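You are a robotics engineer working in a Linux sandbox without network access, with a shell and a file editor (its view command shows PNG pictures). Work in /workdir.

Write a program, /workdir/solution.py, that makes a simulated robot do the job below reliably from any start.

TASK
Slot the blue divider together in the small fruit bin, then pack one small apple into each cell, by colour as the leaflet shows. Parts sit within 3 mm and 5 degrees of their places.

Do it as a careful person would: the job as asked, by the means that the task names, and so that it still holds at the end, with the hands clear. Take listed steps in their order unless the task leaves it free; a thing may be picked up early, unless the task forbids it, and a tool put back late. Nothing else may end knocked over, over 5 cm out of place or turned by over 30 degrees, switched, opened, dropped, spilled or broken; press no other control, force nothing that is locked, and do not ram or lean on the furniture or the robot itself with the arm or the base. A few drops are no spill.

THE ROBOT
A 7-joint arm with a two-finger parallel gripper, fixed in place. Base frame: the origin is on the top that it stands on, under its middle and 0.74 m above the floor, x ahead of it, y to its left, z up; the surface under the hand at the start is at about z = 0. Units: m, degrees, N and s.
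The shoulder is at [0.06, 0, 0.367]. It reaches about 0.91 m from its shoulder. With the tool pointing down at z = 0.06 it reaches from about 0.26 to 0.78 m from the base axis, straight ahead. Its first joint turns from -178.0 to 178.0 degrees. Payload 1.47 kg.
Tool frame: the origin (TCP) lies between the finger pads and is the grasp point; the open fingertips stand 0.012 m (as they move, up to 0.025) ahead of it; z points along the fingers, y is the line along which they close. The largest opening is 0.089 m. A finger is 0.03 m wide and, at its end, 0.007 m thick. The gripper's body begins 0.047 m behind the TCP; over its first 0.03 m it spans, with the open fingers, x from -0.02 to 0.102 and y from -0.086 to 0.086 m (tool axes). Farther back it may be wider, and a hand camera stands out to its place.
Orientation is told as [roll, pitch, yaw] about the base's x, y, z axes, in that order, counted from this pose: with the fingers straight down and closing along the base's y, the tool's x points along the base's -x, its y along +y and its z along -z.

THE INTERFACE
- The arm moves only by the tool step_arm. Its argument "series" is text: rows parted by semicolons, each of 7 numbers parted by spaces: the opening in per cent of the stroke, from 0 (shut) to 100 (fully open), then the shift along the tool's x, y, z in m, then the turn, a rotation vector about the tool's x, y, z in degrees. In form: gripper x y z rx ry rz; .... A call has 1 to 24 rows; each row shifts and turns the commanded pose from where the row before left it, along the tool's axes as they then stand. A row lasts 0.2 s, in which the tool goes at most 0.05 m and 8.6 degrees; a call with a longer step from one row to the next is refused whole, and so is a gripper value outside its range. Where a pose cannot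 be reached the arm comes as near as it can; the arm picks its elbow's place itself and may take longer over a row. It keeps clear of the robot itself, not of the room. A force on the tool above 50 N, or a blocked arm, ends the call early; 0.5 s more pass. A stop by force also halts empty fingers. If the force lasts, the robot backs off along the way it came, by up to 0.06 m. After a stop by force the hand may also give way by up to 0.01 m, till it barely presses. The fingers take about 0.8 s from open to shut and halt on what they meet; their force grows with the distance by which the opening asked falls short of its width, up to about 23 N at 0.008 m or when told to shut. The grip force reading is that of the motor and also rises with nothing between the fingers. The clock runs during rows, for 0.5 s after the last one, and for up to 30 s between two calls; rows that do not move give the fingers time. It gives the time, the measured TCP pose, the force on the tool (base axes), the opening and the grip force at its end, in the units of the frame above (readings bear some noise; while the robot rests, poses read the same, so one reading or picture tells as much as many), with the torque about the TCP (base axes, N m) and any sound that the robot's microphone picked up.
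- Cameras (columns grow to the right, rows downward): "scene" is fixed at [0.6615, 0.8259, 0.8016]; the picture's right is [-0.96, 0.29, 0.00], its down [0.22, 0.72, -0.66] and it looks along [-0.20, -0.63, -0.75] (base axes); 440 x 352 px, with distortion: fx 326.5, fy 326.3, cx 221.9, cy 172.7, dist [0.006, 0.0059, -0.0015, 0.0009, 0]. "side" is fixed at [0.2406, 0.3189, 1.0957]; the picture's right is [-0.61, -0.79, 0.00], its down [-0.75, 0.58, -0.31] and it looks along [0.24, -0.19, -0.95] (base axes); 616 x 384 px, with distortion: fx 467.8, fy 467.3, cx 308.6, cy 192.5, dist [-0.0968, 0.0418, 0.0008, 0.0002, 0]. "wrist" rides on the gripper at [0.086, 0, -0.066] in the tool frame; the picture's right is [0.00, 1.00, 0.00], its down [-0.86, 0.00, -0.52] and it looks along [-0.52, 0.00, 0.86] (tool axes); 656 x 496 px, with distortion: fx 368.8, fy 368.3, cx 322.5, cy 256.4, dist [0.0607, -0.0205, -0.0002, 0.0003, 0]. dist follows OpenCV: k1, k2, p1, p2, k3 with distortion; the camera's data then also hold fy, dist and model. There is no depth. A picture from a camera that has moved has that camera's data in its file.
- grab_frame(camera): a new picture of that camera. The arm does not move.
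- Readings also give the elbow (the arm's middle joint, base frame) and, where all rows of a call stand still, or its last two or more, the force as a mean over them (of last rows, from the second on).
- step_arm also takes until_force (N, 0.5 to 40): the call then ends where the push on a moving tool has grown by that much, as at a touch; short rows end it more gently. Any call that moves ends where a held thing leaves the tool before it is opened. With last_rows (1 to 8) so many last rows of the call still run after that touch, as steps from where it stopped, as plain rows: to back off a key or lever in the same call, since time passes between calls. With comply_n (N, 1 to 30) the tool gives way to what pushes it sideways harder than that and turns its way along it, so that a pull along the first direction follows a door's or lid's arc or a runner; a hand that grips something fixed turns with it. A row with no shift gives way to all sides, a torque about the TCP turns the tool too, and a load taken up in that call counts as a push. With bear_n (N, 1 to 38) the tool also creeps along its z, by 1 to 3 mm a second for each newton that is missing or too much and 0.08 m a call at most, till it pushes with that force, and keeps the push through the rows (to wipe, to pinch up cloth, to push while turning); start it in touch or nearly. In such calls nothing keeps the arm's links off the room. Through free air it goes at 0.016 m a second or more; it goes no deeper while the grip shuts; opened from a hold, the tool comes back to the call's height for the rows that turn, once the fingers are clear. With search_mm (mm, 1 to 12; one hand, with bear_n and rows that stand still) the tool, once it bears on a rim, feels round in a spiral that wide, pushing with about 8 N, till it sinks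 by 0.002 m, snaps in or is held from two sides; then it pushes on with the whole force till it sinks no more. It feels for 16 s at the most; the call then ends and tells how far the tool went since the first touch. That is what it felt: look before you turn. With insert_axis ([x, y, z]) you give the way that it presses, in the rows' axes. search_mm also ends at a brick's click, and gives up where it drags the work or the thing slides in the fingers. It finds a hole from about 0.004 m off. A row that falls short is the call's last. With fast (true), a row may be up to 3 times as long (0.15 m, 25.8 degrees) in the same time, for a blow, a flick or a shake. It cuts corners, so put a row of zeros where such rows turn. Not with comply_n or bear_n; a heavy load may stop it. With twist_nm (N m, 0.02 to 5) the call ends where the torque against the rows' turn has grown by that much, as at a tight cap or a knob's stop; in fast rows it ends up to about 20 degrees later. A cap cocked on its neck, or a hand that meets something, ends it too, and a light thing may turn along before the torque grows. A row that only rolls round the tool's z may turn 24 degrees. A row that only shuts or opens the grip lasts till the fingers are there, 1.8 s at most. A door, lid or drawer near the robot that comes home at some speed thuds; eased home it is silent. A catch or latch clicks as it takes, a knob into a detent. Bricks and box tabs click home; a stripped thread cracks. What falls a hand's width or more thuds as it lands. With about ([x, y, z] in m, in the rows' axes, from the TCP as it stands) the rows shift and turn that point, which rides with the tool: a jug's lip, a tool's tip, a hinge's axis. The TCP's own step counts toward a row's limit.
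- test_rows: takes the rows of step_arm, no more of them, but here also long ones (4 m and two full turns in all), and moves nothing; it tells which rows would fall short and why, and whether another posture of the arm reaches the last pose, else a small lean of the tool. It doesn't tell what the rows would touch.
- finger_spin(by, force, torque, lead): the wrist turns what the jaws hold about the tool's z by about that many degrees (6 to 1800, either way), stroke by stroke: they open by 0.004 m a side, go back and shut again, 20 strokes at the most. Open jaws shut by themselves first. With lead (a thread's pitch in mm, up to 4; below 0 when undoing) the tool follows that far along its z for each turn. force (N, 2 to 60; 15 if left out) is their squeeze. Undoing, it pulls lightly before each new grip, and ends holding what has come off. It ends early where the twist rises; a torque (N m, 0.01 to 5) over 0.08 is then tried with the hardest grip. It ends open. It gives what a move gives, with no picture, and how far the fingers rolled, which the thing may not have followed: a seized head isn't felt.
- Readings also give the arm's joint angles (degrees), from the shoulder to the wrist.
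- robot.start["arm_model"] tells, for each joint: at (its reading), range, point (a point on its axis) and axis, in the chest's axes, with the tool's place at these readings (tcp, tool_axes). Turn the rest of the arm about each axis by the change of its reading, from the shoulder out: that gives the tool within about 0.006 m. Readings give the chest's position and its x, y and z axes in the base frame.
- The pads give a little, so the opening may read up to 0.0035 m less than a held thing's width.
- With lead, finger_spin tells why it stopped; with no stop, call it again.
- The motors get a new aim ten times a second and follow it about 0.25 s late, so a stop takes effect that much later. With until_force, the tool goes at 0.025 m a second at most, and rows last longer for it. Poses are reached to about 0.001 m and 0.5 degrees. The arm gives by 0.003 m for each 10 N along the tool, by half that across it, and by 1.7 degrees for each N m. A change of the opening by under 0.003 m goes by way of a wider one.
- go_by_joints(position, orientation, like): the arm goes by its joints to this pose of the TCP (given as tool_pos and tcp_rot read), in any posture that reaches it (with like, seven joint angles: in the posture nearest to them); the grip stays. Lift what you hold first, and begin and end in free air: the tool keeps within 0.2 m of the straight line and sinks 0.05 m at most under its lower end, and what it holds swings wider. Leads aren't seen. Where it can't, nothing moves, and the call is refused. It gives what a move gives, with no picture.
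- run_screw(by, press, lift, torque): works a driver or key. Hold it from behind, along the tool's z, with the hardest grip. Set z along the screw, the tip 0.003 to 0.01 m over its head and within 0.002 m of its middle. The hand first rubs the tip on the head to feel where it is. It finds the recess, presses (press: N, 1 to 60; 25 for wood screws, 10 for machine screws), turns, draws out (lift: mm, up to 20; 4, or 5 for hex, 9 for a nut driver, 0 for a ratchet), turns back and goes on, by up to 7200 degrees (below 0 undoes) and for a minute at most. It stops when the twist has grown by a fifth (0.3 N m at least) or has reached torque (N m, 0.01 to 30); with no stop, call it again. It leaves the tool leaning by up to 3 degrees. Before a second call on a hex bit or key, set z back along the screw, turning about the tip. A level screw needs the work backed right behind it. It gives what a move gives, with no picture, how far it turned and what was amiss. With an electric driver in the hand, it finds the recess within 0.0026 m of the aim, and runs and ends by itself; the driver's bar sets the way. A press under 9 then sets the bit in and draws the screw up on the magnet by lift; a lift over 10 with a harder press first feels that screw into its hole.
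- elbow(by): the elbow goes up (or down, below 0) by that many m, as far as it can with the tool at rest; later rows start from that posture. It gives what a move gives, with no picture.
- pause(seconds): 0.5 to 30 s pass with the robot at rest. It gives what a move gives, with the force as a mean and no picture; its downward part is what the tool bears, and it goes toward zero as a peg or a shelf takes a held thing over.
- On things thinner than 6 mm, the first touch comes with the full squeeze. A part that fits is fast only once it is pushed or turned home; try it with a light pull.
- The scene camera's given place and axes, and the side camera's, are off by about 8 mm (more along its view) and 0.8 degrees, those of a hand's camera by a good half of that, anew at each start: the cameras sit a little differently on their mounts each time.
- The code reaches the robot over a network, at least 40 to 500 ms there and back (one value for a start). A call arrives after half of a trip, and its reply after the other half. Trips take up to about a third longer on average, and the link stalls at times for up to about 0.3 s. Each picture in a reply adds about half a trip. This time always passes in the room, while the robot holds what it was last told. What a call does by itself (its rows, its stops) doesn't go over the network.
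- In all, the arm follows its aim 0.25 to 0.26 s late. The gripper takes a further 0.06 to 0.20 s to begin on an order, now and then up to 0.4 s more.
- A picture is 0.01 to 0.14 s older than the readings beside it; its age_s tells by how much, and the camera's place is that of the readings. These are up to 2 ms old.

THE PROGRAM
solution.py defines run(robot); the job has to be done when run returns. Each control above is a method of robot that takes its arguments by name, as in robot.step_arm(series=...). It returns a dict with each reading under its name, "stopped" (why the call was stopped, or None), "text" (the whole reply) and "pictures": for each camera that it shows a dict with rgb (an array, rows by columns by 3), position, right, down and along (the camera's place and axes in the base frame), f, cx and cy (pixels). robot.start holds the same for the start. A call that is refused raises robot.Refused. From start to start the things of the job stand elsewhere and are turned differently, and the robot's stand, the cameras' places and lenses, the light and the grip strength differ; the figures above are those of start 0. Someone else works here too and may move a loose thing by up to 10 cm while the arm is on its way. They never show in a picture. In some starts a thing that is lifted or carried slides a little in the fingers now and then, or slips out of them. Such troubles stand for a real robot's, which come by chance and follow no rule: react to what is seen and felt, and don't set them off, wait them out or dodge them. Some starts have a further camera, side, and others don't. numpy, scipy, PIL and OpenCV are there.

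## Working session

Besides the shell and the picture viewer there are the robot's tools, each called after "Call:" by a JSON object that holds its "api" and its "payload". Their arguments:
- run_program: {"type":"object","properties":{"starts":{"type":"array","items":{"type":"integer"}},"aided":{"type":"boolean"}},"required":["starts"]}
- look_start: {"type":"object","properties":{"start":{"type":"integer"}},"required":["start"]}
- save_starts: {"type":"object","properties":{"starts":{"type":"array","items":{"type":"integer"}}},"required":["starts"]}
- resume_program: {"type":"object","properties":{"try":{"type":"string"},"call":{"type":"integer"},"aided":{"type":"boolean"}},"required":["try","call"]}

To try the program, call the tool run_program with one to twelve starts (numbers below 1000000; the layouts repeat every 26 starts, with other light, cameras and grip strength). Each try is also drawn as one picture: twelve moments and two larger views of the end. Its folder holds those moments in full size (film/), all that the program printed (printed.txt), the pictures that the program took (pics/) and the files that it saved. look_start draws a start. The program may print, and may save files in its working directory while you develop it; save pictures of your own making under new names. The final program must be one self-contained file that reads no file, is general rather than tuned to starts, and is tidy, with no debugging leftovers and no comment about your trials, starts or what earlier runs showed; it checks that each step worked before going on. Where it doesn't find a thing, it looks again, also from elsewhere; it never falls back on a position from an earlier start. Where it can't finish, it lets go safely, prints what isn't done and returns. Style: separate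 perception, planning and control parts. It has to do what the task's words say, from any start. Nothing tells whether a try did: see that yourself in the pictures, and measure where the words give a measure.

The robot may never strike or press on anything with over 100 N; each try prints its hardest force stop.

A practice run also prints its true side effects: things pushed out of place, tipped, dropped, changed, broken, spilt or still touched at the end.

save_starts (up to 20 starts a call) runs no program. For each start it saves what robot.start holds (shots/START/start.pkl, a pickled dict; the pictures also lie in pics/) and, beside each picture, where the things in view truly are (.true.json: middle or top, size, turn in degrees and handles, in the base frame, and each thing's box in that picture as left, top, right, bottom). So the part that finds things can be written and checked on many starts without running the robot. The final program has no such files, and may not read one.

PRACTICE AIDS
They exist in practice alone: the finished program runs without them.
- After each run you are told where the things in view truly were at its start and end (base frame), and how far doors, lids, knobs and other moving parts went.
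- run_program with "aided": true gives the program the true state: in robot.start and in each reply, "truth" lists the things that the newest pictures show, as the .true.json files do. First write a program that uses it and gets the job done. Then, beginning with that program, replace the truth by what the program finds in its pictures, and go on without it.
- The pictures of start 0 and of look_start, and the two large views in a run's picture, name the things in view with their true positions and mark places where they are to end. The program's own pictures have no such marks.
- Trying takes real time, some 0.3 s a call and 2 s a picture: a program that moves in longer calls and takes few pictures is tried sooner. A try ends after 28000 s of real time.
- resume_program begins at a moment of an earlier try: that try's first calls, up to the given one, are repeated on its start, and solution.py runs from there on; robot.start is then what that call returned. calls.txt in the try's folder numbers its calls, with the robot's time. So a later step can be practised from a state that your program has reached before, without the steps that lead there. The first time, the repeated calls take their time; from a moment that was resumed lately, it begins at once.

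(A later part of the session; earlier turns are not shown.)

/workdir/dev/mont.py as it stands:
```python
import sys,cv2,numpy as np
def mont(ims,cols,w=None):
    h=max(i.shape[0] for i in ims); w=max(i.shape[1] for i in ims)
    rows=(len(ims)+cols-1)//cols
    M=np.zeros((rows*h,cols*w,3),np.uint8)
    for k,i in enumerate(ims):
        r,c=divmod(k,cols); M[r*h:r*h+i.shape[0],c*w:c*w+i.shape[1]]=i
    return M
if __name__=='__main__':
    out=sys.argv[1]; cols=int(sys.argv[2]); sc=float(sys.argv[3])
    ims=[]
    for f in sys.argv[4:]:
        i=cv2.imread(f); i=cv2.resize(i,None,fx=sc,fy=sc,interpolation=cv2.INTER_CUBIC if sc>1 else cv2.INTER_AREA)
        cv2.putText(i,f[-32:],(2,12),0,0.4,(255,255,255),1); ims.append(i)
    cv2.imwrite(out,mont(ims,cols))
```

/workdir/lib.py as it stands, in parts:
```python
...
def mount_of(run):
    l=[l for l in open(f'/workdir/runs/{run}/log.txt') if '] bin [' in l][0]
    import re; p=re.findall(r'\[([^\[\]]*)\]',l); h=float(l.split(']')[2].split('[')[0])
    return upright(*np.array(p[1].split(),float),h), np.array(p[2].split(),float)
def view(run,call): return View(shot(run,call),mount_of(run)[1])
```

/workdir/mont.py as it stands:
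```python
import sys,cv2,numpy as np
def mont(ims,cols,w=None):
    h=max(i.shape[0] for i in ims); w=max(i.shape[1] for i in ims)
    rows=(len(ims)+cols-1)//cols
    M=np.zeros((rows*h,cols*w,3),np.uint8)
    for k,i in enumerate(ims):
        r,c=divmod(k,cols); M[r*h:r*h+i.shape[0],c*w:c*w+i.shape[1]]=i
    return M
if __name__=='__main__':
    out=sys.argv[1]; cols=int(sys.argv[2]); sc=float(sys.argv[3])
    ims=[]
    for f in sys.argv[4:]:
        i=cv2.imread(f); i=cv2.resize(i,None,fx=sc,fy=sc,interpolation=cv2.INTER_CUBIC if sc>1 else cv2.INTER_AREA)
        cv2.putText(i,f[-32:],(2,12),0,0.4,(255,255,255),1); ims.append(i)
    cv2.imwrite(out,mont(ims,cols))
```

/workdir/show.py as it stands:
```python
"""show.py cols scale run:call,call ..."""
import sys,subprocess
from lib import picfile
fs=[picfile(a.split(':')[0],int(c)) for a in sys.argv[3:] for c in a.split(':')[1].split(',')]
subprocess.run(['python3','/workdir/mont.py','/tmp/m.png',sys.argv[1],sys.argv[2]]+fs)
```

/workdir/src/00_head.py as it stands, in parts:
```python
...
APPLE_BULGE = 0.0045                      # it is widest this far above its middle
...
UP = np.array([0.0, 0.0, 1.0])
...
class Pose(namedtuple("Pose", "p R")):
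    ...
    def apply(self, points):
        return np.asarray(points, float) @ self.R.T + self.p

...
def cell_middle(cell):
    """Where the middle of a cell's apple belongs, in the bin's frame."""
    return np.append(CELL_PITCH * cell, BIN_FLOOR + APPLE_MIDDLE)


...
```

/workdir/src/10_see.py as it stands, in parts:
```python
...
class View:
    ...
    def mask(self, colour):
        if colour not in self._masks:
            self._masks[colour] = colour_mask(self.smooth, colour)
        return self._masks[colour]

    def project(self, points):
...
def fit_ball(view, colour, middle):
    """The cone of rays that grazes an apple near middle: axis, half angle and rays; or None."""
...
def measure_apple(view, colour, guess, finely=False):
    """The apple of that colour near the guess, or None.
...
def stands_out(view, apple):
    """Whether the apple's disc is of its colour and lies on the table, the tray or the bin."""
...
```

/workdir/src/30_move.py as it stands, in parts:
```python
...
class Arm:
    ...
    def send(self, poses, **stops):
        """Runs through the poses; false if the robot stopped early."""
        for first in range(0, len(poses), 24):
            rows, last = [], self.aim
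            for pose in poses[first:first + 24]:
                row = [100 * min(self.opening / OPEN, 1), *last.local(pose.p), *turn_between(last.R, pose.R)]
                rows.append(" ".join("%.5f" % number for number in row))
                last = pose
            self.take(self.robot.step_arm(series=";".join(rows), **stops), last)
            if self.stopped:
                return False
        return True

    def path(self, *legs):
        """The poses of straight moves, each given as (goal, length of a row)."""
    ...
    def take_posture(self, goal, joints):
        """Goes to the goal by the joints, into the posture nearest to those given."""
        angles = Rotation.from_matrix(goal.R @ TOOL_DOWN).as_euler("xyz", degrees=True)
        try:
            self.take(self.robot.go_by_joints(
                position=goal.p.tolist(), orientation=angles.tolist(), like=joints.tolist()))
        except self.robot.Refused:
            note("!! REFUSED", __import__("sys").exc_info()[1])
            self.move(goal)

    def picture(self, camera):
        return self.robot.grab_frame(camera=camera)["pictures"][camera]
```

Call:
{"api": "run_program", "payload": {"starts": [156568,156403], "aided": true}}

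```text
start 156568: the program ran to its end; ended at 959 s after 563 calls; force stops 0; side effects: none; picture: runs/041_start156568/film.png
truly, at the start (base frame, m): small fruit bin middle [0.323, 0.329, 0.028], turned 80.0 degrees; long divider strip middle [-0.042, 0.313, 0.03], turned 81.0 degrees; short divider strip middle [0.011, 0.304, 0.03], turned 81.0 degrees; long divider strip middle [0.064, 0.295, 0.03], turned 81.0 degrees; short divider strip middle [0.118, 0.286, 0.03], turned 81.0 degrees; small apple middle [0.573, 0.202, 0.03], turned 150.0 degrees; small apple middle [0.643, 0.163, 0.029], turned -143.0 degrees; small apple middle [0.712, 0.124, 0.029], turned -76.0 degrees; small apple middle [0.612, 0.272, 0.029], turned -9.0 degrees; small apple middle [0.681, 0.232, 0.03], turned 58.0 degrees; small apple middle [0.751, 0.192, 0.029], turned 125.0 degrees; small apple middle [0.653, 0.341, 0.03], turned -168.0 degrees; small apple middle [0.722, 0.303, 0.029], turned -101.0 degrees; small apple middle [0.791, 0.263, 0.03], turned -34.0 degrees; strip rack middle [0.038, 0.3, 0.012], turned -9.0 degrees; packing leaflet middle [0.356, 0.61, 0.133], turned 0.0 degrees
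truly, at the end (base frame, m): small fruit bin middle [0.325, 0.329, 0.028], turned 80.0 degrees; long divider strip middle [0.287, 0.336, 0.025], turned 80.0 degrees; short divider strip middle [0.333, 0.372, 0.025], turned -10.0 degrees; long divider strip middle [0.364, 0.322, 0.025], turned 80.0 degrees; short divider strip middle [0.318, 0.286, 0.025], turned -10.0 degrees; small apple middle [0.311, 0.24, 0.031], turned 155.0 degrees; small apple middle [0.388, 0.228, 0.03], turned -143.0 degrees; small apple middle [0.419, 0.402, 0.03], turned -54.0 degrees; small apple middle [0.326, 0.33, 0.03], turned -119.0 degrees; small apple middle [0.247, 0.342, 0.031], turned 69.0 degrees; small apple middle [0.264, 0.43, 0.03], turned -75.0 degrees; small apple middle [0.405, 0.315, 0.031], turned -168.0 degrees; small apple middle [0.234, 0.255, 0.03], turned -106.0 degrees; small apple middle [0.34, 0.416, 0.031], turned -29.0 degrees; strip rack middle [0.041, 0.3, 0.012], turned -9.0 degrees; packing leaflet middle [0.356, 0.61, 0.133], turned 0.0 degrees
The divider is in and the apples are packed.

start 156403: the program ran to its end; ended at 817 s after 510 calls; force stops 0; side effects: none; picture: runs/041_start156403/film.png
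truly, at the start (base frame, m): small fruit bin middle [0.389, -0.234, 0.028], turned 179.0 degrees; long divider strip middle [0.753, -0.133, 0.03], turned -83.0 degrees; short divider strip middle [0.699, -0.14, 0.03], turned -83.0 degrees; long divider strip middle [0.646, -0.146, 0.03], turned -83.0 degrees; short divider strip middle [0.592, -0.153, 0.03], turned -83.0 degrees; small apple middle [0.078, -0.172, 0.03], turned 10.0 degrees; small apple middle [-0.001, -0.188, 0.029], turned 77.0 degrees; small apple middle [-0.078, -0.202, 0.029], turned 144.0 degrees; small apple middle [0.093, -0.251, 0.029], turned -149.0 degrees; small apple middle [0.014, -0.265, 0.03], turned -82.0 degrees; small apple middle [-0.065, -0.279, 0.029], turned -15.0 degrees; small apple middle [0.183, -0.378, 0.026], turned -119.0 degrees; small apple middle [0.028, -0.345, 0.029], turned 119.0 degrees; small apple middle [-0.05, -0.359, 0.03], turned -174.0 degrees; apple tray middle [0.014, -0.266, 0.007], turned -170.0 degrees; packing leaflet middle [0.333, -0.56, 0.133], turned 179.0 degrees
truly, at the end (base frame, m): small fruit bin middle [0.389, -0.234, 0.028], turned 179.0 degrees; long divider strip middle [0.388, -0.273, 0.025], turned -1.0 degrees; short divider strip middle [0.345, -0.233, 0.025], turned -91.0 degrees; long divider strip middle [0.39, -0.195, 0.025], turned -1.0 degrees; short divider strip middle [0.433, -0.235, 0.025], turned -91.0 degrees; small apple middle [0.39, -0.155, 0.031], turned 35.0 degrees; small apple middle [0.475, -0.316, 0.03], turned 126.0 degrees; small apple middle [0.299, -0.31, 0.03], turned -141.0 degrees; small apple middle [0.389, -0.235, 0.03], turned -142.0 degrees; small apple middle [0.387, -0.312, 0.031], turned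 -113.0 degrees; small apple middle [0.301, -0.155, 0.03], turned 48.0 degrees; small apple middle [0.478, -0.237, 0.031], turned -105.0 degrees; small apple middle [0.479, -0.16, 0.03], turned 113.0 degrees; small apple middle [0.3, -0.232, 0.031], turned -103.0 degrees; strip rack middle [0.671, -0.143, 0.012], turned -173.0 degrees; packing leaflet middle [0.333, -0.56, 0.133], turned 179.0 degrees
Looking again, because the apple met something above the cell's floor.
The divider is in and the apples are packed.
```

```bash
cd /workdir && grep -E "gripped apple|set down|close|settled|SETBACK|!!|truth in hand|STOP" runs/041_start156568/log.txt | sed -n '/gripped apple/,$p' | cut -c1-200
```

```text
[191 347s] gripped apple 0.053 [-1.3299  0.     13.1108] polar [ 15.5841   0.6051   0.0425 -14.4159   0.       0.    ]
[192 347s]   truth in hand [-0.001   0.0008  0.0136] tilt 0
[194 350s]   truth in hand [-0.0009 -0.0004  0.0143] tilt 0
[196 353s]   truth in hand [-0.0013  0.0007  0.0142] tilt 0
[200 362s] set down (-1, -1) [-0.2391 -1.0778 -0.2     0.      0.     -0.0551] 0.053 widest 0.06481461167587199 wrist 4.785466842928486
[202 364s] settled [ 0.5379  0.1777 -1.      0.      0.     -0.1551]
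[210 377s] close (-1, -1) [ 0.7291 -1.4235  0.    ] apple-truth [-1.0401  0.3774  0.4892]
[215 386s] gripped apple 0.0531 [-0.6485  0.     14.0108] polar [34.7369  0.4002  0.0435  4.7321  0.      0.    ]
[216 386s]   truth in hand [ 0.     -0.0003  0.0145] tilt 0
[218 390s]   truth in hand [-0.0003  0.0004  0.0151] tilt 0
[220 391s]   truth in hand [0.0004 0.0002 0.0143] tilt 0
[224 400s] set down (-1, -1) [ 0.4504 -0.1663 -0.     -0.1    -0.      0.0048] 0.0531 widest 0.06585858737663475 wrist 4.745236092341656
[225 401s] settled [-0.4826  0.4496  0.1     0.3    -0.2     0.0053]
[233 415s] close (-1, -1) [-0.5144  0.9874  0.    ] apple-truth [-0.6925 -0.3957  0.4892]
[243 431s] gripped apple 0.0533 [ 0.1498  0.     12.7724] polar [24.4473  0.7265  0.0429 -5.5527  0.4838 -4.9765]
[244 431s]   truth in hand [0.001  0.0006 0.0133] tilt 1
[246 435s]   truth in hand [0.0007 0.0001 0.0136] tilt 1
[248 439s]   truth in hand [0.0007 0.0002 0.0136] tilt 1
[252 448s] set down (-1, 1) [ 0.3468  0.2124 -0.1704  0.018   0.     -0.2062] 0.0533 widest 0.06415467567702626 wrist 30.84568854744225
[253 449s] settled [ 0.3468  0.2124 -0.1704 -0.0253 -0.1     0.2919]
[261 460s] close (-1, 1) [-0.6723 -0.9768  0.    ] apple-truth [ 1.1728 -0.6051  0.4892]
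[269 476s] gripped apple 0.0512 [-0.4512  0.     13.8108] polar [10.6793  0.6637  0.0425  0.6793  0.      0.    ]
[270 476s]   truth in hand [-0.0008 -0.0002  0.0143] tilt 1
[272 480s]   truth in hand [-0.0011  0.      0.0143] tilt 1
[274 484s]   truth in hand [-0.0007 -0.0007  0.0149] tilt 1
[279 494s] set down (1, -1) [ 0.3043 -0.0367 -0.3     0.      0.     -0.3068] 0.0512 widest 0.0657434719722001 wrist 18.195551080238943
[282 498s] settled [-0.1555  0.1598 -0.3     0.      0.     -0.2068]
[289 508s] close (1, -1) [-1.3719  0.5522  0.    ] apple-truth [-0.1063 -1.6283  0.4892]
[297 521s] gripped apple 0.0536 [-0.8538  0.     11.8108] polar [15.5086  0.7182  0.0425  5.5086  0.      0.    ]
[298 521s]   truth in hand [-0.0011  0.001   0.0123] tilt 0
[300 525s]   truth in hand [-0.0011  0.0005  0.0134] tilt 0
[302 529s]   truth in hand [-0.0005  0.0016  0.0126] tilt 0
[307 539s] set down (1, 1) [ 0.3087  0.1957 -0.4     0.0002 -0.1     0.1883] 0.0536 widest 0.06606133911975776 wrist 39.3707988096761
[308 540s] settled [-0.2958 -0.6377 -0.9    -0.1003 -0.0997 -0.3118]
[315 550s] close (1, 1) [-0.1297 -2.8192  0.    ] apple-truth [ 1.305  -0.3465  0.4892]
[319 560s] gripped apple 0.0526 [-0.9187  0.     13.0108] polar [ 64.1907   0.4762   0.0435 -75.805    0.       0.    ]
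[320 560s]   truth in hand [0.0002 0.0004 0.0135] tilt 1
[322 564s]   truth in hand [-0.0001 -0.0004  0.0135] tilt 1
[324 568s]   truth in hand [ 0.0002 -0.0001  0.0134] tilt 1
[327 576s] set down (1, 1) [-0.2223 -1.1416  0.1    -0.3    -0.1    -0.0045] 0.0526 widest 0.06598687557859678 wrist 39.45571606005103
[330 579s] settled [-0.1794  0.423   0.3     0.      0.3    -0.0043]
[337 589s] close (1, 1) [-0.2028 -3.7388  0.    ] apple-truth [ 2.3585 -1.7772  0.4892]
[342 598s] gripped apple 0.0532 [ 0.8229  0.     14.3108] polar [64.054   0.4762  0.0435 44.057   0.      0.    ]
[343 598s]   truth in hand [-0.0012 -0.0004  0.0148] tilt 0
[345 602s]   truth in hand [-0.0009 -0.0004  0.0156] tilt 0
[347 603s]   truth in hand [-0.0011 -0.0004  0.0158] tilt 1
[351 612s] set down (1, 1) [ 0.0705 -0.1203 -0.      0.2    -0.     -0.003 ] 0.0532 widest 0.06559148221375477 wrist 34.553233095977475
[354 615s] settled [-0.5259  0.1127 -0.8     0.2    -0.     -0.003 ]
[361 625s] close (1, 1) [-2.8119  0.3588  0.    ] apple-truth [ 1.8774 -1.3541  0.4892]
[368 639s] gripped apple 0.0533 [ 1.4623  0.     13.1108] polar [  64.4783    0.474     0.0435 -145.4876    0.        0.    ]
[369 639s]   truth in hand [0.0029 0.0008 0.0136] tilt 1
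[371 643s]   truth in hand [0.003  0.0001 0.0137] tilt 1
[374 650s]   truth in hand [0.0027 0.0003 0.0137] tilt 1
[377 657s] set down (1, 1) [-0.3276 -0.7407  0.2    -0.3999 -0.1002  0.0656] 0.0533 widest 0.06461175532684249 wrist 34.64179370112447
[379 660s] settled [ 0.4888 -0.1546 -0.1    -0.1999  0.3001 -0.0335]
[386 669s] close (1, 1) [ 0.5008 -2.7568  0.    ] apple-truth [ 0.4121 -0.8096  0.4892]
[392 680s] gripped apple 0.0547 [ 0.0798  0.     12.3108] polar [ 64.2072   0.4767   0.0435 104.2243   0.       0.    ]
[393 680s]   truth in hand [-0.0008 -0.0003  0.0128] tilt 0
[395 684s]   truth in hand [-0.0007 -0.0006  0.0131] tilt 0
[397 688s]   truth in hand [-0.0009 -0.001   0.0132] tilt 0
[400 695s] set down (1, 1) [ 0.3058 -0.0119 -0.     -0.1003 -0.0997 -0.3172] 0.0547 widest 0.06517442189802541 wrist 34.53301689302498
[403 698s] settled [-0.0907 -0.1252 -0.8     0.0998 -0.2001 -0.1169]
[410 709s] close (1, 1) [-0.6978 -0.767   0.    ] apple-truth [ 1.3068 -1.696   0.4892]
[418 723s] gripped apple 0.0521 [-0.3837  0.     13.0108] polar [21.5214  0.5516  0.0425  1.5214  0.      0.    ]
[419 723s]   truth in hand [-0.001   0.0009  0.0125] tilt 0
[421 728s]   truth in hand [-0.0007  0.0009  0.0124] tilt 0
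[423 730s]   truth in hand [-0.0002  0.0013  0.0123] tilt 1
[427 739s] set down (-1, 0) [ 0.2236 -0.1776 -0.1    -0.0001  0.1     0.0828] 0.0521 widest 0.06480061180541921 wrist 18.863595856129905
[428 740s] settled [-0.5191  0.4693 -0.2    -0.0001  0.1     0.0828]
[436 752s] close (-1, 0) [-0.8454 -0.215   0.    ] apple-truth [ 0.3146  0.2768 -0.5108]
[444 766s] gripped apple 0.0526 [-0.9076  0.     13.1108] polar [29.9435  0.6839  0.0425 -0.0565  0.      0.    ]
[445 766s]   truth in hand [-0.0011  0.0001  0.0126] tilt 0
[447 770s]   truth in hand [-0.0011  0.0011  0.0134] tilt 0
[449 773s]   truth in hand [-0.0012  0.0008  0.0127] tilt 0
[454 783s] set down (0, -1) [-0.2936  0.0949 -0.      0.      0.     -0.009 ] 0.0526 widest 0.06546166398834113 wrist 12.441594604149714
[455 784s] settled [ 0.576  -0.2115 -0.1     0.      0.     -0.009 ]
[462 794s] close (0, -1) [ 0.0822 -1.078   0.    ] apple-truth [-0.129  -0.0554 -0.5108]
[470 807s] gripped apple 0.0546 [-0.0424  0.     12.7108] polar [20.4001  0.6643  0.0425  0.4001  0.      0.    ]
[471 807s]   truth in hand [-0.0009 -0.0003  0.0122] tilt 1
[471 807s]   truth in hand [-0.0006 -0.0012  0.0352] tilt 0
[473 811s]   truth in hand [-0.0014 -0.0007  0.012 ] tilt 1
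[475 814s]   truth in hand [-0.0012 -0.0009  0.0118] tilt 1
[480 824s] set down (0, 1) [ 0.1003  0.1925 -0.      0.      0.     -0.0061] 0.0546 widest 0.06498718245725707 wrist 31.048615873466247
[482 826s] settled [-0.0229  0.0059 -0.      0.      0.     -0.0061]
[490 837s] close (0, 1) [-0.0871  0.9509  0.    ] apple-truth [ 1.5081  0.1288 -0.5108]
[497 852s] gripped apple 0.052 [ 1.2066  0.     13.8966] polar [ 19.6811   0.7734   0.0435  -0.3189   0.0835 -14.9998]
[498 852s]   truth in hand [ 0.0008 -0.0007  0.0132] tilt 0
[500 855s]   truth in hand [ 0.0009 -0.0018  0.0127] tilt 0
[502 860s]   truth in hand [ 0.0006 -0.001   0.0138] tilt 0
[507 869s] set down (1, 0) [-0.1433  0.0959 -0.1419 -0.3225 -0.3002  0.0841] 0.052 widest 0.05827851179506096 wrist 31.12325652252298
[508 870s] settled [-0.1374  0.3194 -0.1403 -0.0488  0.1     0.1814]
[515 880s] close (1, 0) [-0.2471  0.7513  0.    ] apple-truth [ 1.2095 -0.6262 -0.5108]
[524 894s] gripped apple 0.0541 [ 0.0224  0.     13.3108] polar [26.1915  0.6163  0.0425 -3.8085  0.      0.    ]
[525 894s]   truth in hand [-0.0009  0.0004  0.0138] tilt 0
[527 898s]   truth in hand [-0.0008 -0.      0.0139] tilt 0
[529 901s]   truth in hand [-0.0012  0.      0.0141] tilt 0
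[532 909s] set down (0, 0) [-0.3285 -0.4559 -0.      0.      0.     -0.3206] 0.0541 widest 0.06441508762402487 wrist 25.95355406208739
[534 911s] settled [ 0.2339  0.468  -0.3     0.1     0.0002  0.1794]
[541 920s] close (0, 0) [-1.6859 -0.8631  0.    ] apple-truth [ 1.1042 -0.1982  0.4892]
[545 931s] gripped apple 0.0528 [ 0.2777  0.     13.2108] polar [ 50.7399   0.4221   0.0435 -79.266    0.       0.    ]
[546 931s]   truth in hand [ 0.0019 -0.0008  0.0137] tilt 0
[548 935s]   truth in hand [ 0.0015 -0.0005  0.0133] tilt 1
[550 939s]   truth in hand [ 0.0009 -0.0007  0.0144] tilt 0
[554 947s] set down (0, 0) [ 0.0611  0.3535  0.1    -0.1999 -0.1002  0.1057] 0.0528 widest 0.0641221952761295 wrist 25.9640352427391
[556 949s] settled [-0.4042 -0.3049  0.1     0.2001  0.0998 -0.0943]
[563 959s] close (0, 0) [ 0.6109 -0.4718  0.    ] apple-truth [ 1.2315 -0.8597  0.4892]
[563 959s] !! SCORE strips 4 0.7 tilt 0 apples 9 [1.7, 2.4, 2.8] tilts [0, 0]
```

```bash
cd /workdir && grep -E "gripped|set down|close|SETBACK|!!|STOP" runs/041_start156403/log.txt | cut -c1-200; awk '{print $4}' runs/040_start156568/calls.txt | sed -n '250,600p' | sed 's/step_arm/s/;s/grab_frame/G/;s/go_by_joints/J/' | tr -d '\n'
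```

```text
[34 54s] gripped strip 0.0029 [-0.2865  0.     22.3267] polar [-14.0823   0.6041   0.0508  68.7939   0.       0.    ]
[74 122s] gripped strip 0.0027 [ 0.4595  0.     21.1212] polar [-10.858    0.7055   0.0508  72.0804   0.       0.    ]
[112 185s] gripped strip 0.003 [ 1.0001  0.     20.3222] polar [-16.0787   0.5538   0.0508  66.8116   0.       0.    ]
[146 242s] gripped strip 0.0026 [ 0.5509  0.     20.7427] polar [-12.3917   0.6537   0.0508  70.6012   0.       0.    ]
[186 308s] gripped apple 0.0518 [-0.2034  0.     13.4204] polar [-95.2665   0.346    0.0426 -45.2665   0.       0.    ]
[196 325s] set down (-1, -1) [-0.0286  0.1038 -0.2    -0.0002  0.1     0.2699] 0.0518 widest 0.06547408409569916 wrist 35.561118455269366
[205 336s] close (-1, -1) [-0.498   0.7994  0.    ] apple-truth [0.2722 0.8334 0.5796]
[216 358s] gripped apple 0.0536 [ 0.1352  0.     14.8221] polar [-107.8004    0.1992    0.0434    2.1996    0.3838    9.9926]
[225 375s] set down (-1, 1) [-0.3696 -0.1851  0.2683  0.0448  0.      0.2541] 0.0536 widest 0.0620482059765416 wrist 19.05276036911073
[232 384s] close (-1, 1) [ 1.7925 -0.587   0.    ] apple-truth [-0.9973  1.4408  0.5796]
[237 393s] gripped apple 0.0534 [ 0.2353  0.     12.9204] polar [-37.2943   0.5192   0.0436  14.04     0.       0.    ]
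[246 406s] set down (-1, 1) [-0.2712 -0.4803 -0.1     0.      0.     -0.0344] 0.0534 widest 0.06497086656730705 wrist 19.112022001771606
[254 417s] close (-1, 1) [ 1.1577 -0.3789  0.    ] apple-truth [-1.0164  1.2035  0.5796]
[264 434s] gripped apple 0.052 [ 0.0754  0.     13.2204] polar [-114.0381    0.3062    0.0426    5.9619    0.        0.    ]
[274 450s] set down (1, -1) [ 0.141  -0.1756  0.1    -0.1999  0.2001 -0.029 ] 0.052 widest 0.0653272742627056 wrist 23.80834979479073
[282 462s] close (1, -1) [-0.8655  0.7279  0.    ] apple-truth [2.0049 0.1025 0.5796]
[291 479s] gripped apple 0.0517 [ 0.3673  0.     13.9204] polar [-124.5132    0.2447    0.0426    5.4868    0.        0.    ]
[301 496s] set down (1, 1) [ 0.1154  0.1857  0.1     0.      0.     -0.0384] 0.0517 widest 0.0656621667119548 wrist 3.8335469367450514
[309 506s] close (1, 1) [ 0.3701 -0.6548  0.    ] apple-truth [-0.8175 -0.3191  0.5796]
[317 518s] gripped apple 0.052 [-1.3347  0.     13.7204] polar [-71.9297   0.3972   0.0426  -1.9297   0.       0.    ]
[326 532s] set down (-1, 0) [-0.0388 -0.0064 -3.9     0.      0.     -0.0038] 0.052 widest 0.06540020196042473 wrist 26.66411825120315
[334 543s] close (-1, 0) [-0.4906  0.5307  0.    ] apple-truth [-0.5099 -0.2833 -0.4204]
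[341 559s] gripped apple 0.0512 [-0.4059  0.     14.7273] polar [-83.7231   0.1774   0.0436  -3.7231  -0.974   14.9683]
[351 575s] set down (0, -1) [-0.4076 -0.0484 -0.0978 -0.0294 -0.     -0.1098] 0.0512 widest 0.05916119442618863 wrist 30.657771102970173
[360 587s] close (0, -1) [-0.0582 -0.5073  0.    ] apple-truth [ 0.4842 -0.5429 -0.4204]
[369 606s] gripped apple 0.0524 [-0.7734  0.     13.6204] polar [-99.7855   0.2706   0.0426 -79.7855   0.       0.    ]
[379 622s] set down (0, 1) [ 0.2031 -0.2704 -0.2    -0.0999 -0.1001  0.0714] 0.0524 widest 0.06566734733676555 wrist 7.567117072048404
[385 630s] closer look at (0, 1)
[396 647s] gripped apple 0.0524 [-0.4863  0.     13.5204] polar [-107.053     0.3753    0.0426    2.947     0.        0.    ]
[405 659s] set down (0, 1) [  0.6357  -0.5176 -51.1     -0.1      0.0001  -0.1186] 0.0524 widest 0.06579722025954429 wrist 7.506689457810353
[405 659s] SETBACK the apple met something above the cell's floor
[415 681s] closer look at (0, 1)
[419 685s] close (0, 1) [ 0.7507 -0.6627 -0.    ] apple-truth [-1.0159 -0.2402 -0.4204]
[434 708s] gripped apple 0.052 [ 0.4302  0.     13.7204] polar [-107.0784    0.3721    0.0426   22.9216    0.        0.    ]
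[444 724s] set down (1, 0) [ 0.2647 -0.6377  0.1    -0.1001 -0.0999 -0.1288] 0.052 widest 0.06573432635277468 wrist 12.274061598964636
[452 734s] closer look at (0, 1)
[456 738s] close (1, 0) [0.1493 0.3944 0.    ] apple-truth [-0.078  -0.8193 -0.4204]
[464 753s] gripped apple 0.051 [-1.0131  0.     13.7204] polar [-82.4546   0.2538   0.0426 -12.4546   0.       0.    ]
[473 769s] set down (0, 0) [-0.4161 -0.1349 -0.1    -0.1    -0.0002  0.2715] 0.051 widest 0.06327858938761294 wrist 20.755371332335585
[479 777s] closer look at (0, 1)
[483 781s] close (0, 0) [2.3301 0.1217 0.    ] apple-truth [-0.7403 -0.8759  0.5796]
[489 790s] gripped apple 0.0496 [ 0.5183  0.     13.1204] polar [-35.7503   0.402    0.0436  15.5898   0.       0.    ]
[498 803s] set down (0, 0) [ 0.3215  0.4601 -0.2     0.1     0.1    -0.0401] 0.0496 widest 0.06384624005000439 wrist 20.816942096050298
[505 811s] closer look at (0, 1)
[510 817s] close (0, 0) [0.1091 0.6213 0.    ] apple-truth [-0.4898 -0.2787  0.5796]
[510 817s] !! SCORE strips 4 0.3 tilt 0 apples 9 [1.6, 2.3, 2.9] tilts [0, 0]
GsGssssssssGsssssssssGsGsGssssGssssGssssssssssJGsGsGssGssssGsssssssJGsGssssssssGssssssssJGsGssssssGsssssssJGsGsssssssssGssssssssssGsJGsssssssGssssssssGsJGssssssGssssssssGsJGsGsssGssssGsssssssssssJGsJGsGssssssGssssssssJGsJGsGsGssGssssGsssssssssJGsGsJGsGsssGssssGsssssssssssJGsGsGssssssGssssssssGsGsGsGsssGssssGsssssssssssGsJGsGsGsssGssssGsssssssssJGsGs
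```

```bash
cd /workdir && grep -nE "^\[(38[0-9]|41[0-9]) " runs/041_start156403/log.txt | cut -c1-200; python3 show.py 2 1 041_start156403:385,387 041_start156568:337,361
```

```text
201:[380 623s] settled [-0.5308 -0.4736 -0.2    -0.1    -0.0001  0.0714]
202:[383 629s]   joints [ 22.1929  -2.209  -22.249   -0.9856 -16.6648   5.7668  12.2703]
203:[385 630s] bin moved [0.4942 0.1522 0.    ] 0.01
204:[385 630s] closer look at (0, 1)
205:[386 632s]   joints [-5.506  -0.1012  5.7278 -0.1952 -0.8794  0.3998  0.9876]
206:[387 632s] packed y(0, -1)[-0.1 -2.2] r(1, 1)[1.1 0.2] r(-1, 1)[-0.4  1.1] y(-1, 0)[-1.5  0.6] r(-1, -1)[-0.9 -0.3] r(1, -1)[ 0.3 -0.4]
207:[388 636s]   joints [ 31.0518  -0.8488 -31.5129   0.004   -2.313    1.8537   1.4576]
216:[413 680s]   joints [-22.1607  -2.8297  23.5466   0.4595  21.7195  -2.1587 -16.025 ]
217:[415 681s] bin moved [-0.4377 -0.0372  0.    ] -0.01
218:[415 681s] closer look at (0, 1)
219:[416 683s]   joints [-6.6378  0.3624  6.0405 -0.1569 -1.9849 -0.375   1.3566]
220:[417 683s] packed y(0, 1)[2.  0.8] r(1, 1)[1.1 0.3] r(-1, 1)[-0.4  1. ] y(-1, 0)[-1.6  0.6] y(0, -1)[-0.  -2.1] r(-1, -1)[-0.8  0.2] r(1, -1)[ 0.3 -0.3]
221:[418 685s]   joints [-6.7796 -0.0464  6.8201 -0.1081 -0.1918  0.6591  0.0749]
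222:[419 685s] close (0, 1) [ 0.7507 -0.6627 -0.    ] apple-truth [-1.0159 -0.2402 -0.4204]
```

View /tmp/m.png

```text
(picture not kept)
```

```bash
cd /workdir && sed -n '/^# ---- the apples/,$p' src/10_see.py
```

```text
# ---- the apples ----------------------------------------------------------------------

def chroma(rgb):
    logs = np.log(rgb + 12.0)
    return np.stack([logs[..., 0] - logs[..., 1], logs[..., 1] - logs[..., 2]], -1)


def cone(axis, half_angle, count=72):
    """Rays round an axis, and for each the way outward."""
    first = unit(np.cross(axis, [0.3, 0.9, 0.1]))
    angles = np.linspace(0, 2 * np.pi, count, endpoint=False)[:, None]
    outward = np.cos(angles) * first + np.sin(angles) * np.cross(axis, first)
    return np.cos(half_angle) * axis + np.sin(half_angle) * outward, outward


def fit_cone(rays, axis, half_angle):
    """The cone, near the one given, that fits the rays best: its axis, half angle and the rays that fit it."""
    across = cone(axis, half_angle, 4)[1][:2]
    fit = least_squares(lambda v: np.arccos(np.clip(rays @ unit(axis + v[:2] @ across), -1, 1)) - v[2],
                        [0, 0, half_angle], loss="cauchy", f_scale=0.05 * half_angle)
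    return unit(axis + fit.x[:2] @ across), fit.x[2], rays[np.abs(fit.fun) < 0.12 * fit.x[2]]


def fit_ball(view, colour, middle):
    """The cone of rays that grazes an apple near middle: axis, half angle and rays; or None."""
    eye = view.camera.p
    axis = unit(middle - eye)
    half_angle = np.arcsin(min(APPLE_RADIUS / np.linalg.norm(middle - eye), 0.9))
    core = view.project(eye + np.vstack([cone(axis, half_angle * f, 24)[0] for f in (0.4, 0.6, 0.75)]))
    core = core[view.inside(core) & (sample(view.mask(colour), core) > 0.5)]
    if len(core) < 20:
        return None
    tones = chroma(view.smooth)
    own = np.median([sample(tones[..., k], core) for k in (0, 1)], axis=1)
    likeness = -np.minimum(np.linalg.norm((tones - own) * [1.5, 1.0], axis=-1), 0.7)
    for share in (0.35, 0.15, 0.1):
        rays, outward = cone(axis, half_angle)
        pixels = view.project(eye + rays)
        normals = unit(view.project(eye + rays + 0.002 * outward) - pixels + 1e-9)
        reach = max(2.0, round(share * half_angle * view.focal[0]))
        edges, clear = find_edges(view, likeness, pixels, normals, reach, 0.05)
        clear &= sample(view.mask(colour), edges - normals * max(2.0, 0.04 * half_angle * view.focal[0])) > 0.5
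        if clear.sum() < 24:
            return None
        axis, half_angle, rays = fit_cone(view.rays(edges[clear]), axis, half_angle)
    return (axis, half_angle, rays) if len(rays) >= 24 else None


def best_loop(gains, stiffness):
    """A column for each row of the gains, such that the closed line through them is smooth and gains most."""
    columns = np.arange(gains.shape[1])
    bending = stiffness * (columns[:, None] - columns) ** 2
    totals, sources = np.zeros(len(columns)), []
    for row in np.tile(gains, (3, 1)):
        sources.append((totals - bending).argmax(1))
        totals = (totals - bending).max(1) + row
    line = [totals.argmax()]
    for source in sources[:0:-1]:
        line.append(source[line[-1]])
    return line[::-1][len(gains):2 * len(gains)]


def trace_ball(view, axis, half_angle):
    """Like fit_ball, from the sharpest closed line near a cone; reflections in the skin do not mislead it."""
    angles = np.arange(0.7 * half_angle, 1.3 * half_angle, 0.5 / view.focal[0])
    rays = np.stack([cone(axis, angle)[0] for angle in angles], 1)
    pixels = view.project(view.camera.p + rays)
    tones = np.stack([sample(np.log(view.smooth[..., k] + 12), pixels) for k in range(3)], -1)
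    steps = np.linalg.norm(tones[:, 4:] - tones[:, :-4], axis=-1)
    line = best_loop(steps / (steps + 0.25), 0.04)
    return fit_cone(rays[:, 2:-2][np.arange(len(rays)), line], axis, half_angle)


def measure_apple(view, colour, guess, finely=False):
    """The apple of that colour near the guess, or None.

    It is taken to be at the guess's height, unless it looks so large from close by that it must lie on something.
    """
    ball = fit_ball(view, colour, guess + APPLE_BULGE * UP)
    if ball is None:
        return None
    if finely:
        ball = trace_ball(view, ball[0], max(ball[1], APPLE_RADIUS / np.linalg.norm(guess - view.camera.p)))
    axis, half_angle, rays = ball
    distance = (guess[2] + APPLE_BULGE - view.camera.p[2]) / min(axis[2], -1e-3)
    size = distance * np.sin(half_angle) / APPLE_RADIUS
    SIZES.append((distance, size))  # DEV
    if not 0.8 < size < 1.45:
        return None
    if size > 1.17 and distance < 0.26:
        distance /= size
    middle = view.camera.p + distance * axis - APPLE_BULGE * UP
    grazed = view.camera.p + rays * distance * np.cos(half_angle)
    return Apple(colour, middle, (grazed - middle)[:, :2])


def apple_is_there(view, apple):
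    seen = measure_apple(view, apple.colour, apple.middle)
    note("  there?", seen and (seen.middle - apple.middle) * 1000)
    return seen is not None and level_distance(seen.middle, apple.middle) < 0.007


def cell_is_empty(view, bin_pose, cell):
    disc = bin_pose.apply(cell_middle(cell) + 0.015 * grid(*[np.linspace(-1, 1, 7)] * 2, [0.5]))
    shares = [view.share(colour, disc) for colour in APPLE_COLOURS]
    return None not in shares and max(shares) < 0.4


def find_apples(view, z):
    """Round patches of an apple's colour and size, taken to have their middles at the height z."""
    apples = []
    for colour in APPLE_COLOURS:
        mask = view.mask(colour).astype(np.uint8)
        solid = np.zeros_like(mask)
        contours, family = cv2.findContours(mask, cv2.RETR_CCOMP, cv2.CHAIN_APPROX_SIMPLE)
        for contour, (_, _, _, parent) in zip(contours, family[0] if contours else []):
            if parent >= 0 and cv2.contourArea(contour) < 0.15 * cv2.contourArea(contours[parent]):
                cv2.drawContours(solid, [contour], -1, 1, -1)
        depth = cv2.distanceTransform(np.pad(mask | solid, 1), cv2.DIST_L2, 5)[1:-1, 1:-1]
        peaks = np.argwhere((depth >= 3) & (depth >= cv2.dilate(depth, np.ones((7, 7)))))
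        taken = []
        for row, column in sorted(peaks.tolist(), key=lambda peak: -depth[peak[0], peak[1]]):
            guess = view.on_level([column, row], z + APPLE_BULGE)[0] - APPLE_BULGE * UP
            radius = APPLE_RADIUS * view.pixels_per_metre(guess)
            if (np.hypot(*guess[:2]) > 1.1 or not 0.55 < depth[row, column] / radius < 1.4
                    or any(np.linalg.norm(guess - other) < 1.4 * APPLE_RADIUS for other in taken)):
                continue
            apple = measure_apple(view, colour, guess)
            if apple is not None and stands_out(view, apple):
                taken.append(apple.middle)
                apples.append(apple)
    return apples


def stands_out(view, apple):
    """Whether the apple's disc is of its colour and lies on the table, the tray or the bin."""
    eye = view.camera.p
    axis, angle = unit(apple.middle + APPLE_BULGE * UP - eye), APPLE_RADIUS / np.linalg.norm(apple.middle - eye)
    disc = eye + np.vstack([cone(axis, angle * f, 24)[0] for f in (0.45, 0.75)])
    ring = view.project(eye + cone(axis, angle * 1.35, 36)[0])
    ring = ring[view.inside(ring)]
    if (view.share(apple.colour, disc) or 0.0) < 0.7 or len(ring) < 12:
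        return False
    r, g, _ = np.moveaxis(view.smooth, -1, 0)
    return sample(view.mask(apple.colour), ring).mean() < 0.45 and sample(g > 0.97 * r, ring).mean() < 0.6
```

```bash
cd /workdir && cat > /tmp/t1.py <<'EOF'
import sys; sys.path.insert(0,'/workdir')
from lib import *
import lib
lib.SIZES=[]
B,m=mount_of('041_start156403')
ims=[]
for call in (385,387,415):
    v=view('041_start156403',call)
    g=B.apply(cell_middle((0,1)))
    print(call, v.project(g), fit_ball(v,'yellow',g+APPLE_BULGE*UP) is None)
    a=measure_apple(v,'yellow',g); print(a and a.middle, a and stands_out(v,a))
    px=v.project(g).astype(int); 
    im=v.rgb.copy(); im2=im.copy(); im2[v.mask('yellow')]=[0,255,255]
    c=lambda x: cv2.resize(x[px[1]-70:px[1]+70,px[0]-70:px[0]+70],None,fx=3,fy=3,interpolation=0)
    ims.append(np.vstack([c(im),c(im2)]))
    print(v.smooth[px[1],px[0]-50:px[0]:4].round())
cv2.imwrite('/tmp/m.png',np.hstack(ims)[...,::-1])
EOF
grep -n "SIZES" src/*.py | head; python3 /tmp/t1.py
```

```text
src/10_see.py:5:DBG, SIZES = [], []  # DEV
src/10_see.py:620:    SIZES.append((distance, size))  # DEV
385 [357.0633 112.7623] True
None None
[[106.  58.  44.]
 [113.  60.  35.]
 [141.  72.  43.]
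 [136.  72.  43.]
 [127.  67.  39.]
 [162. 116.  67.]
 [204. 164.  61.]
 [238. 194.  66.]
 [254. 210.  75.]
 [255. 216.  86.]
 [253. 215.  90.]
 [221. 188.  69.]
 [155. 132.  43.]]
387 [313.6436 197.9759] False
[ 0.3843 -0.3138  0.0306] False
[[116.  70.  50.]
 [149. 111.  73.]
 [196. 161.  64.]
 [227. 186.  66.]
 [246. 200.  73.]
 [251. 204.  76.]
 [255. 208.  82.]
 [251. 209.  83.]
 [235. 200.  81.]
 [212. 184.  75.]
 [165. 144.  53.]
 [130. 112.  39.]
 [ 99.  84.  29.]]
415 [355.6151 112.126 ] True
None None
[[103.  56.  44.]
 [110.  58.  34.]
 [140.  72.  43.]
 [133.  70.  41.]
 [125.  66.  38.]
 [153. 108.  69.]
 [194. 155.  58.]
 [233. 188.  63.]
 [249. 203.  71.]
 [254. 210.  83.]
 [250. 211.  85.]
 [220. 187.  69.]
 [166. 141.  47.]][ WARN:0@0.421] global loadsave.cpp:1063 imwrite_ Unsupported depth image for selected encoder is fallbacked to CV_8U.
```

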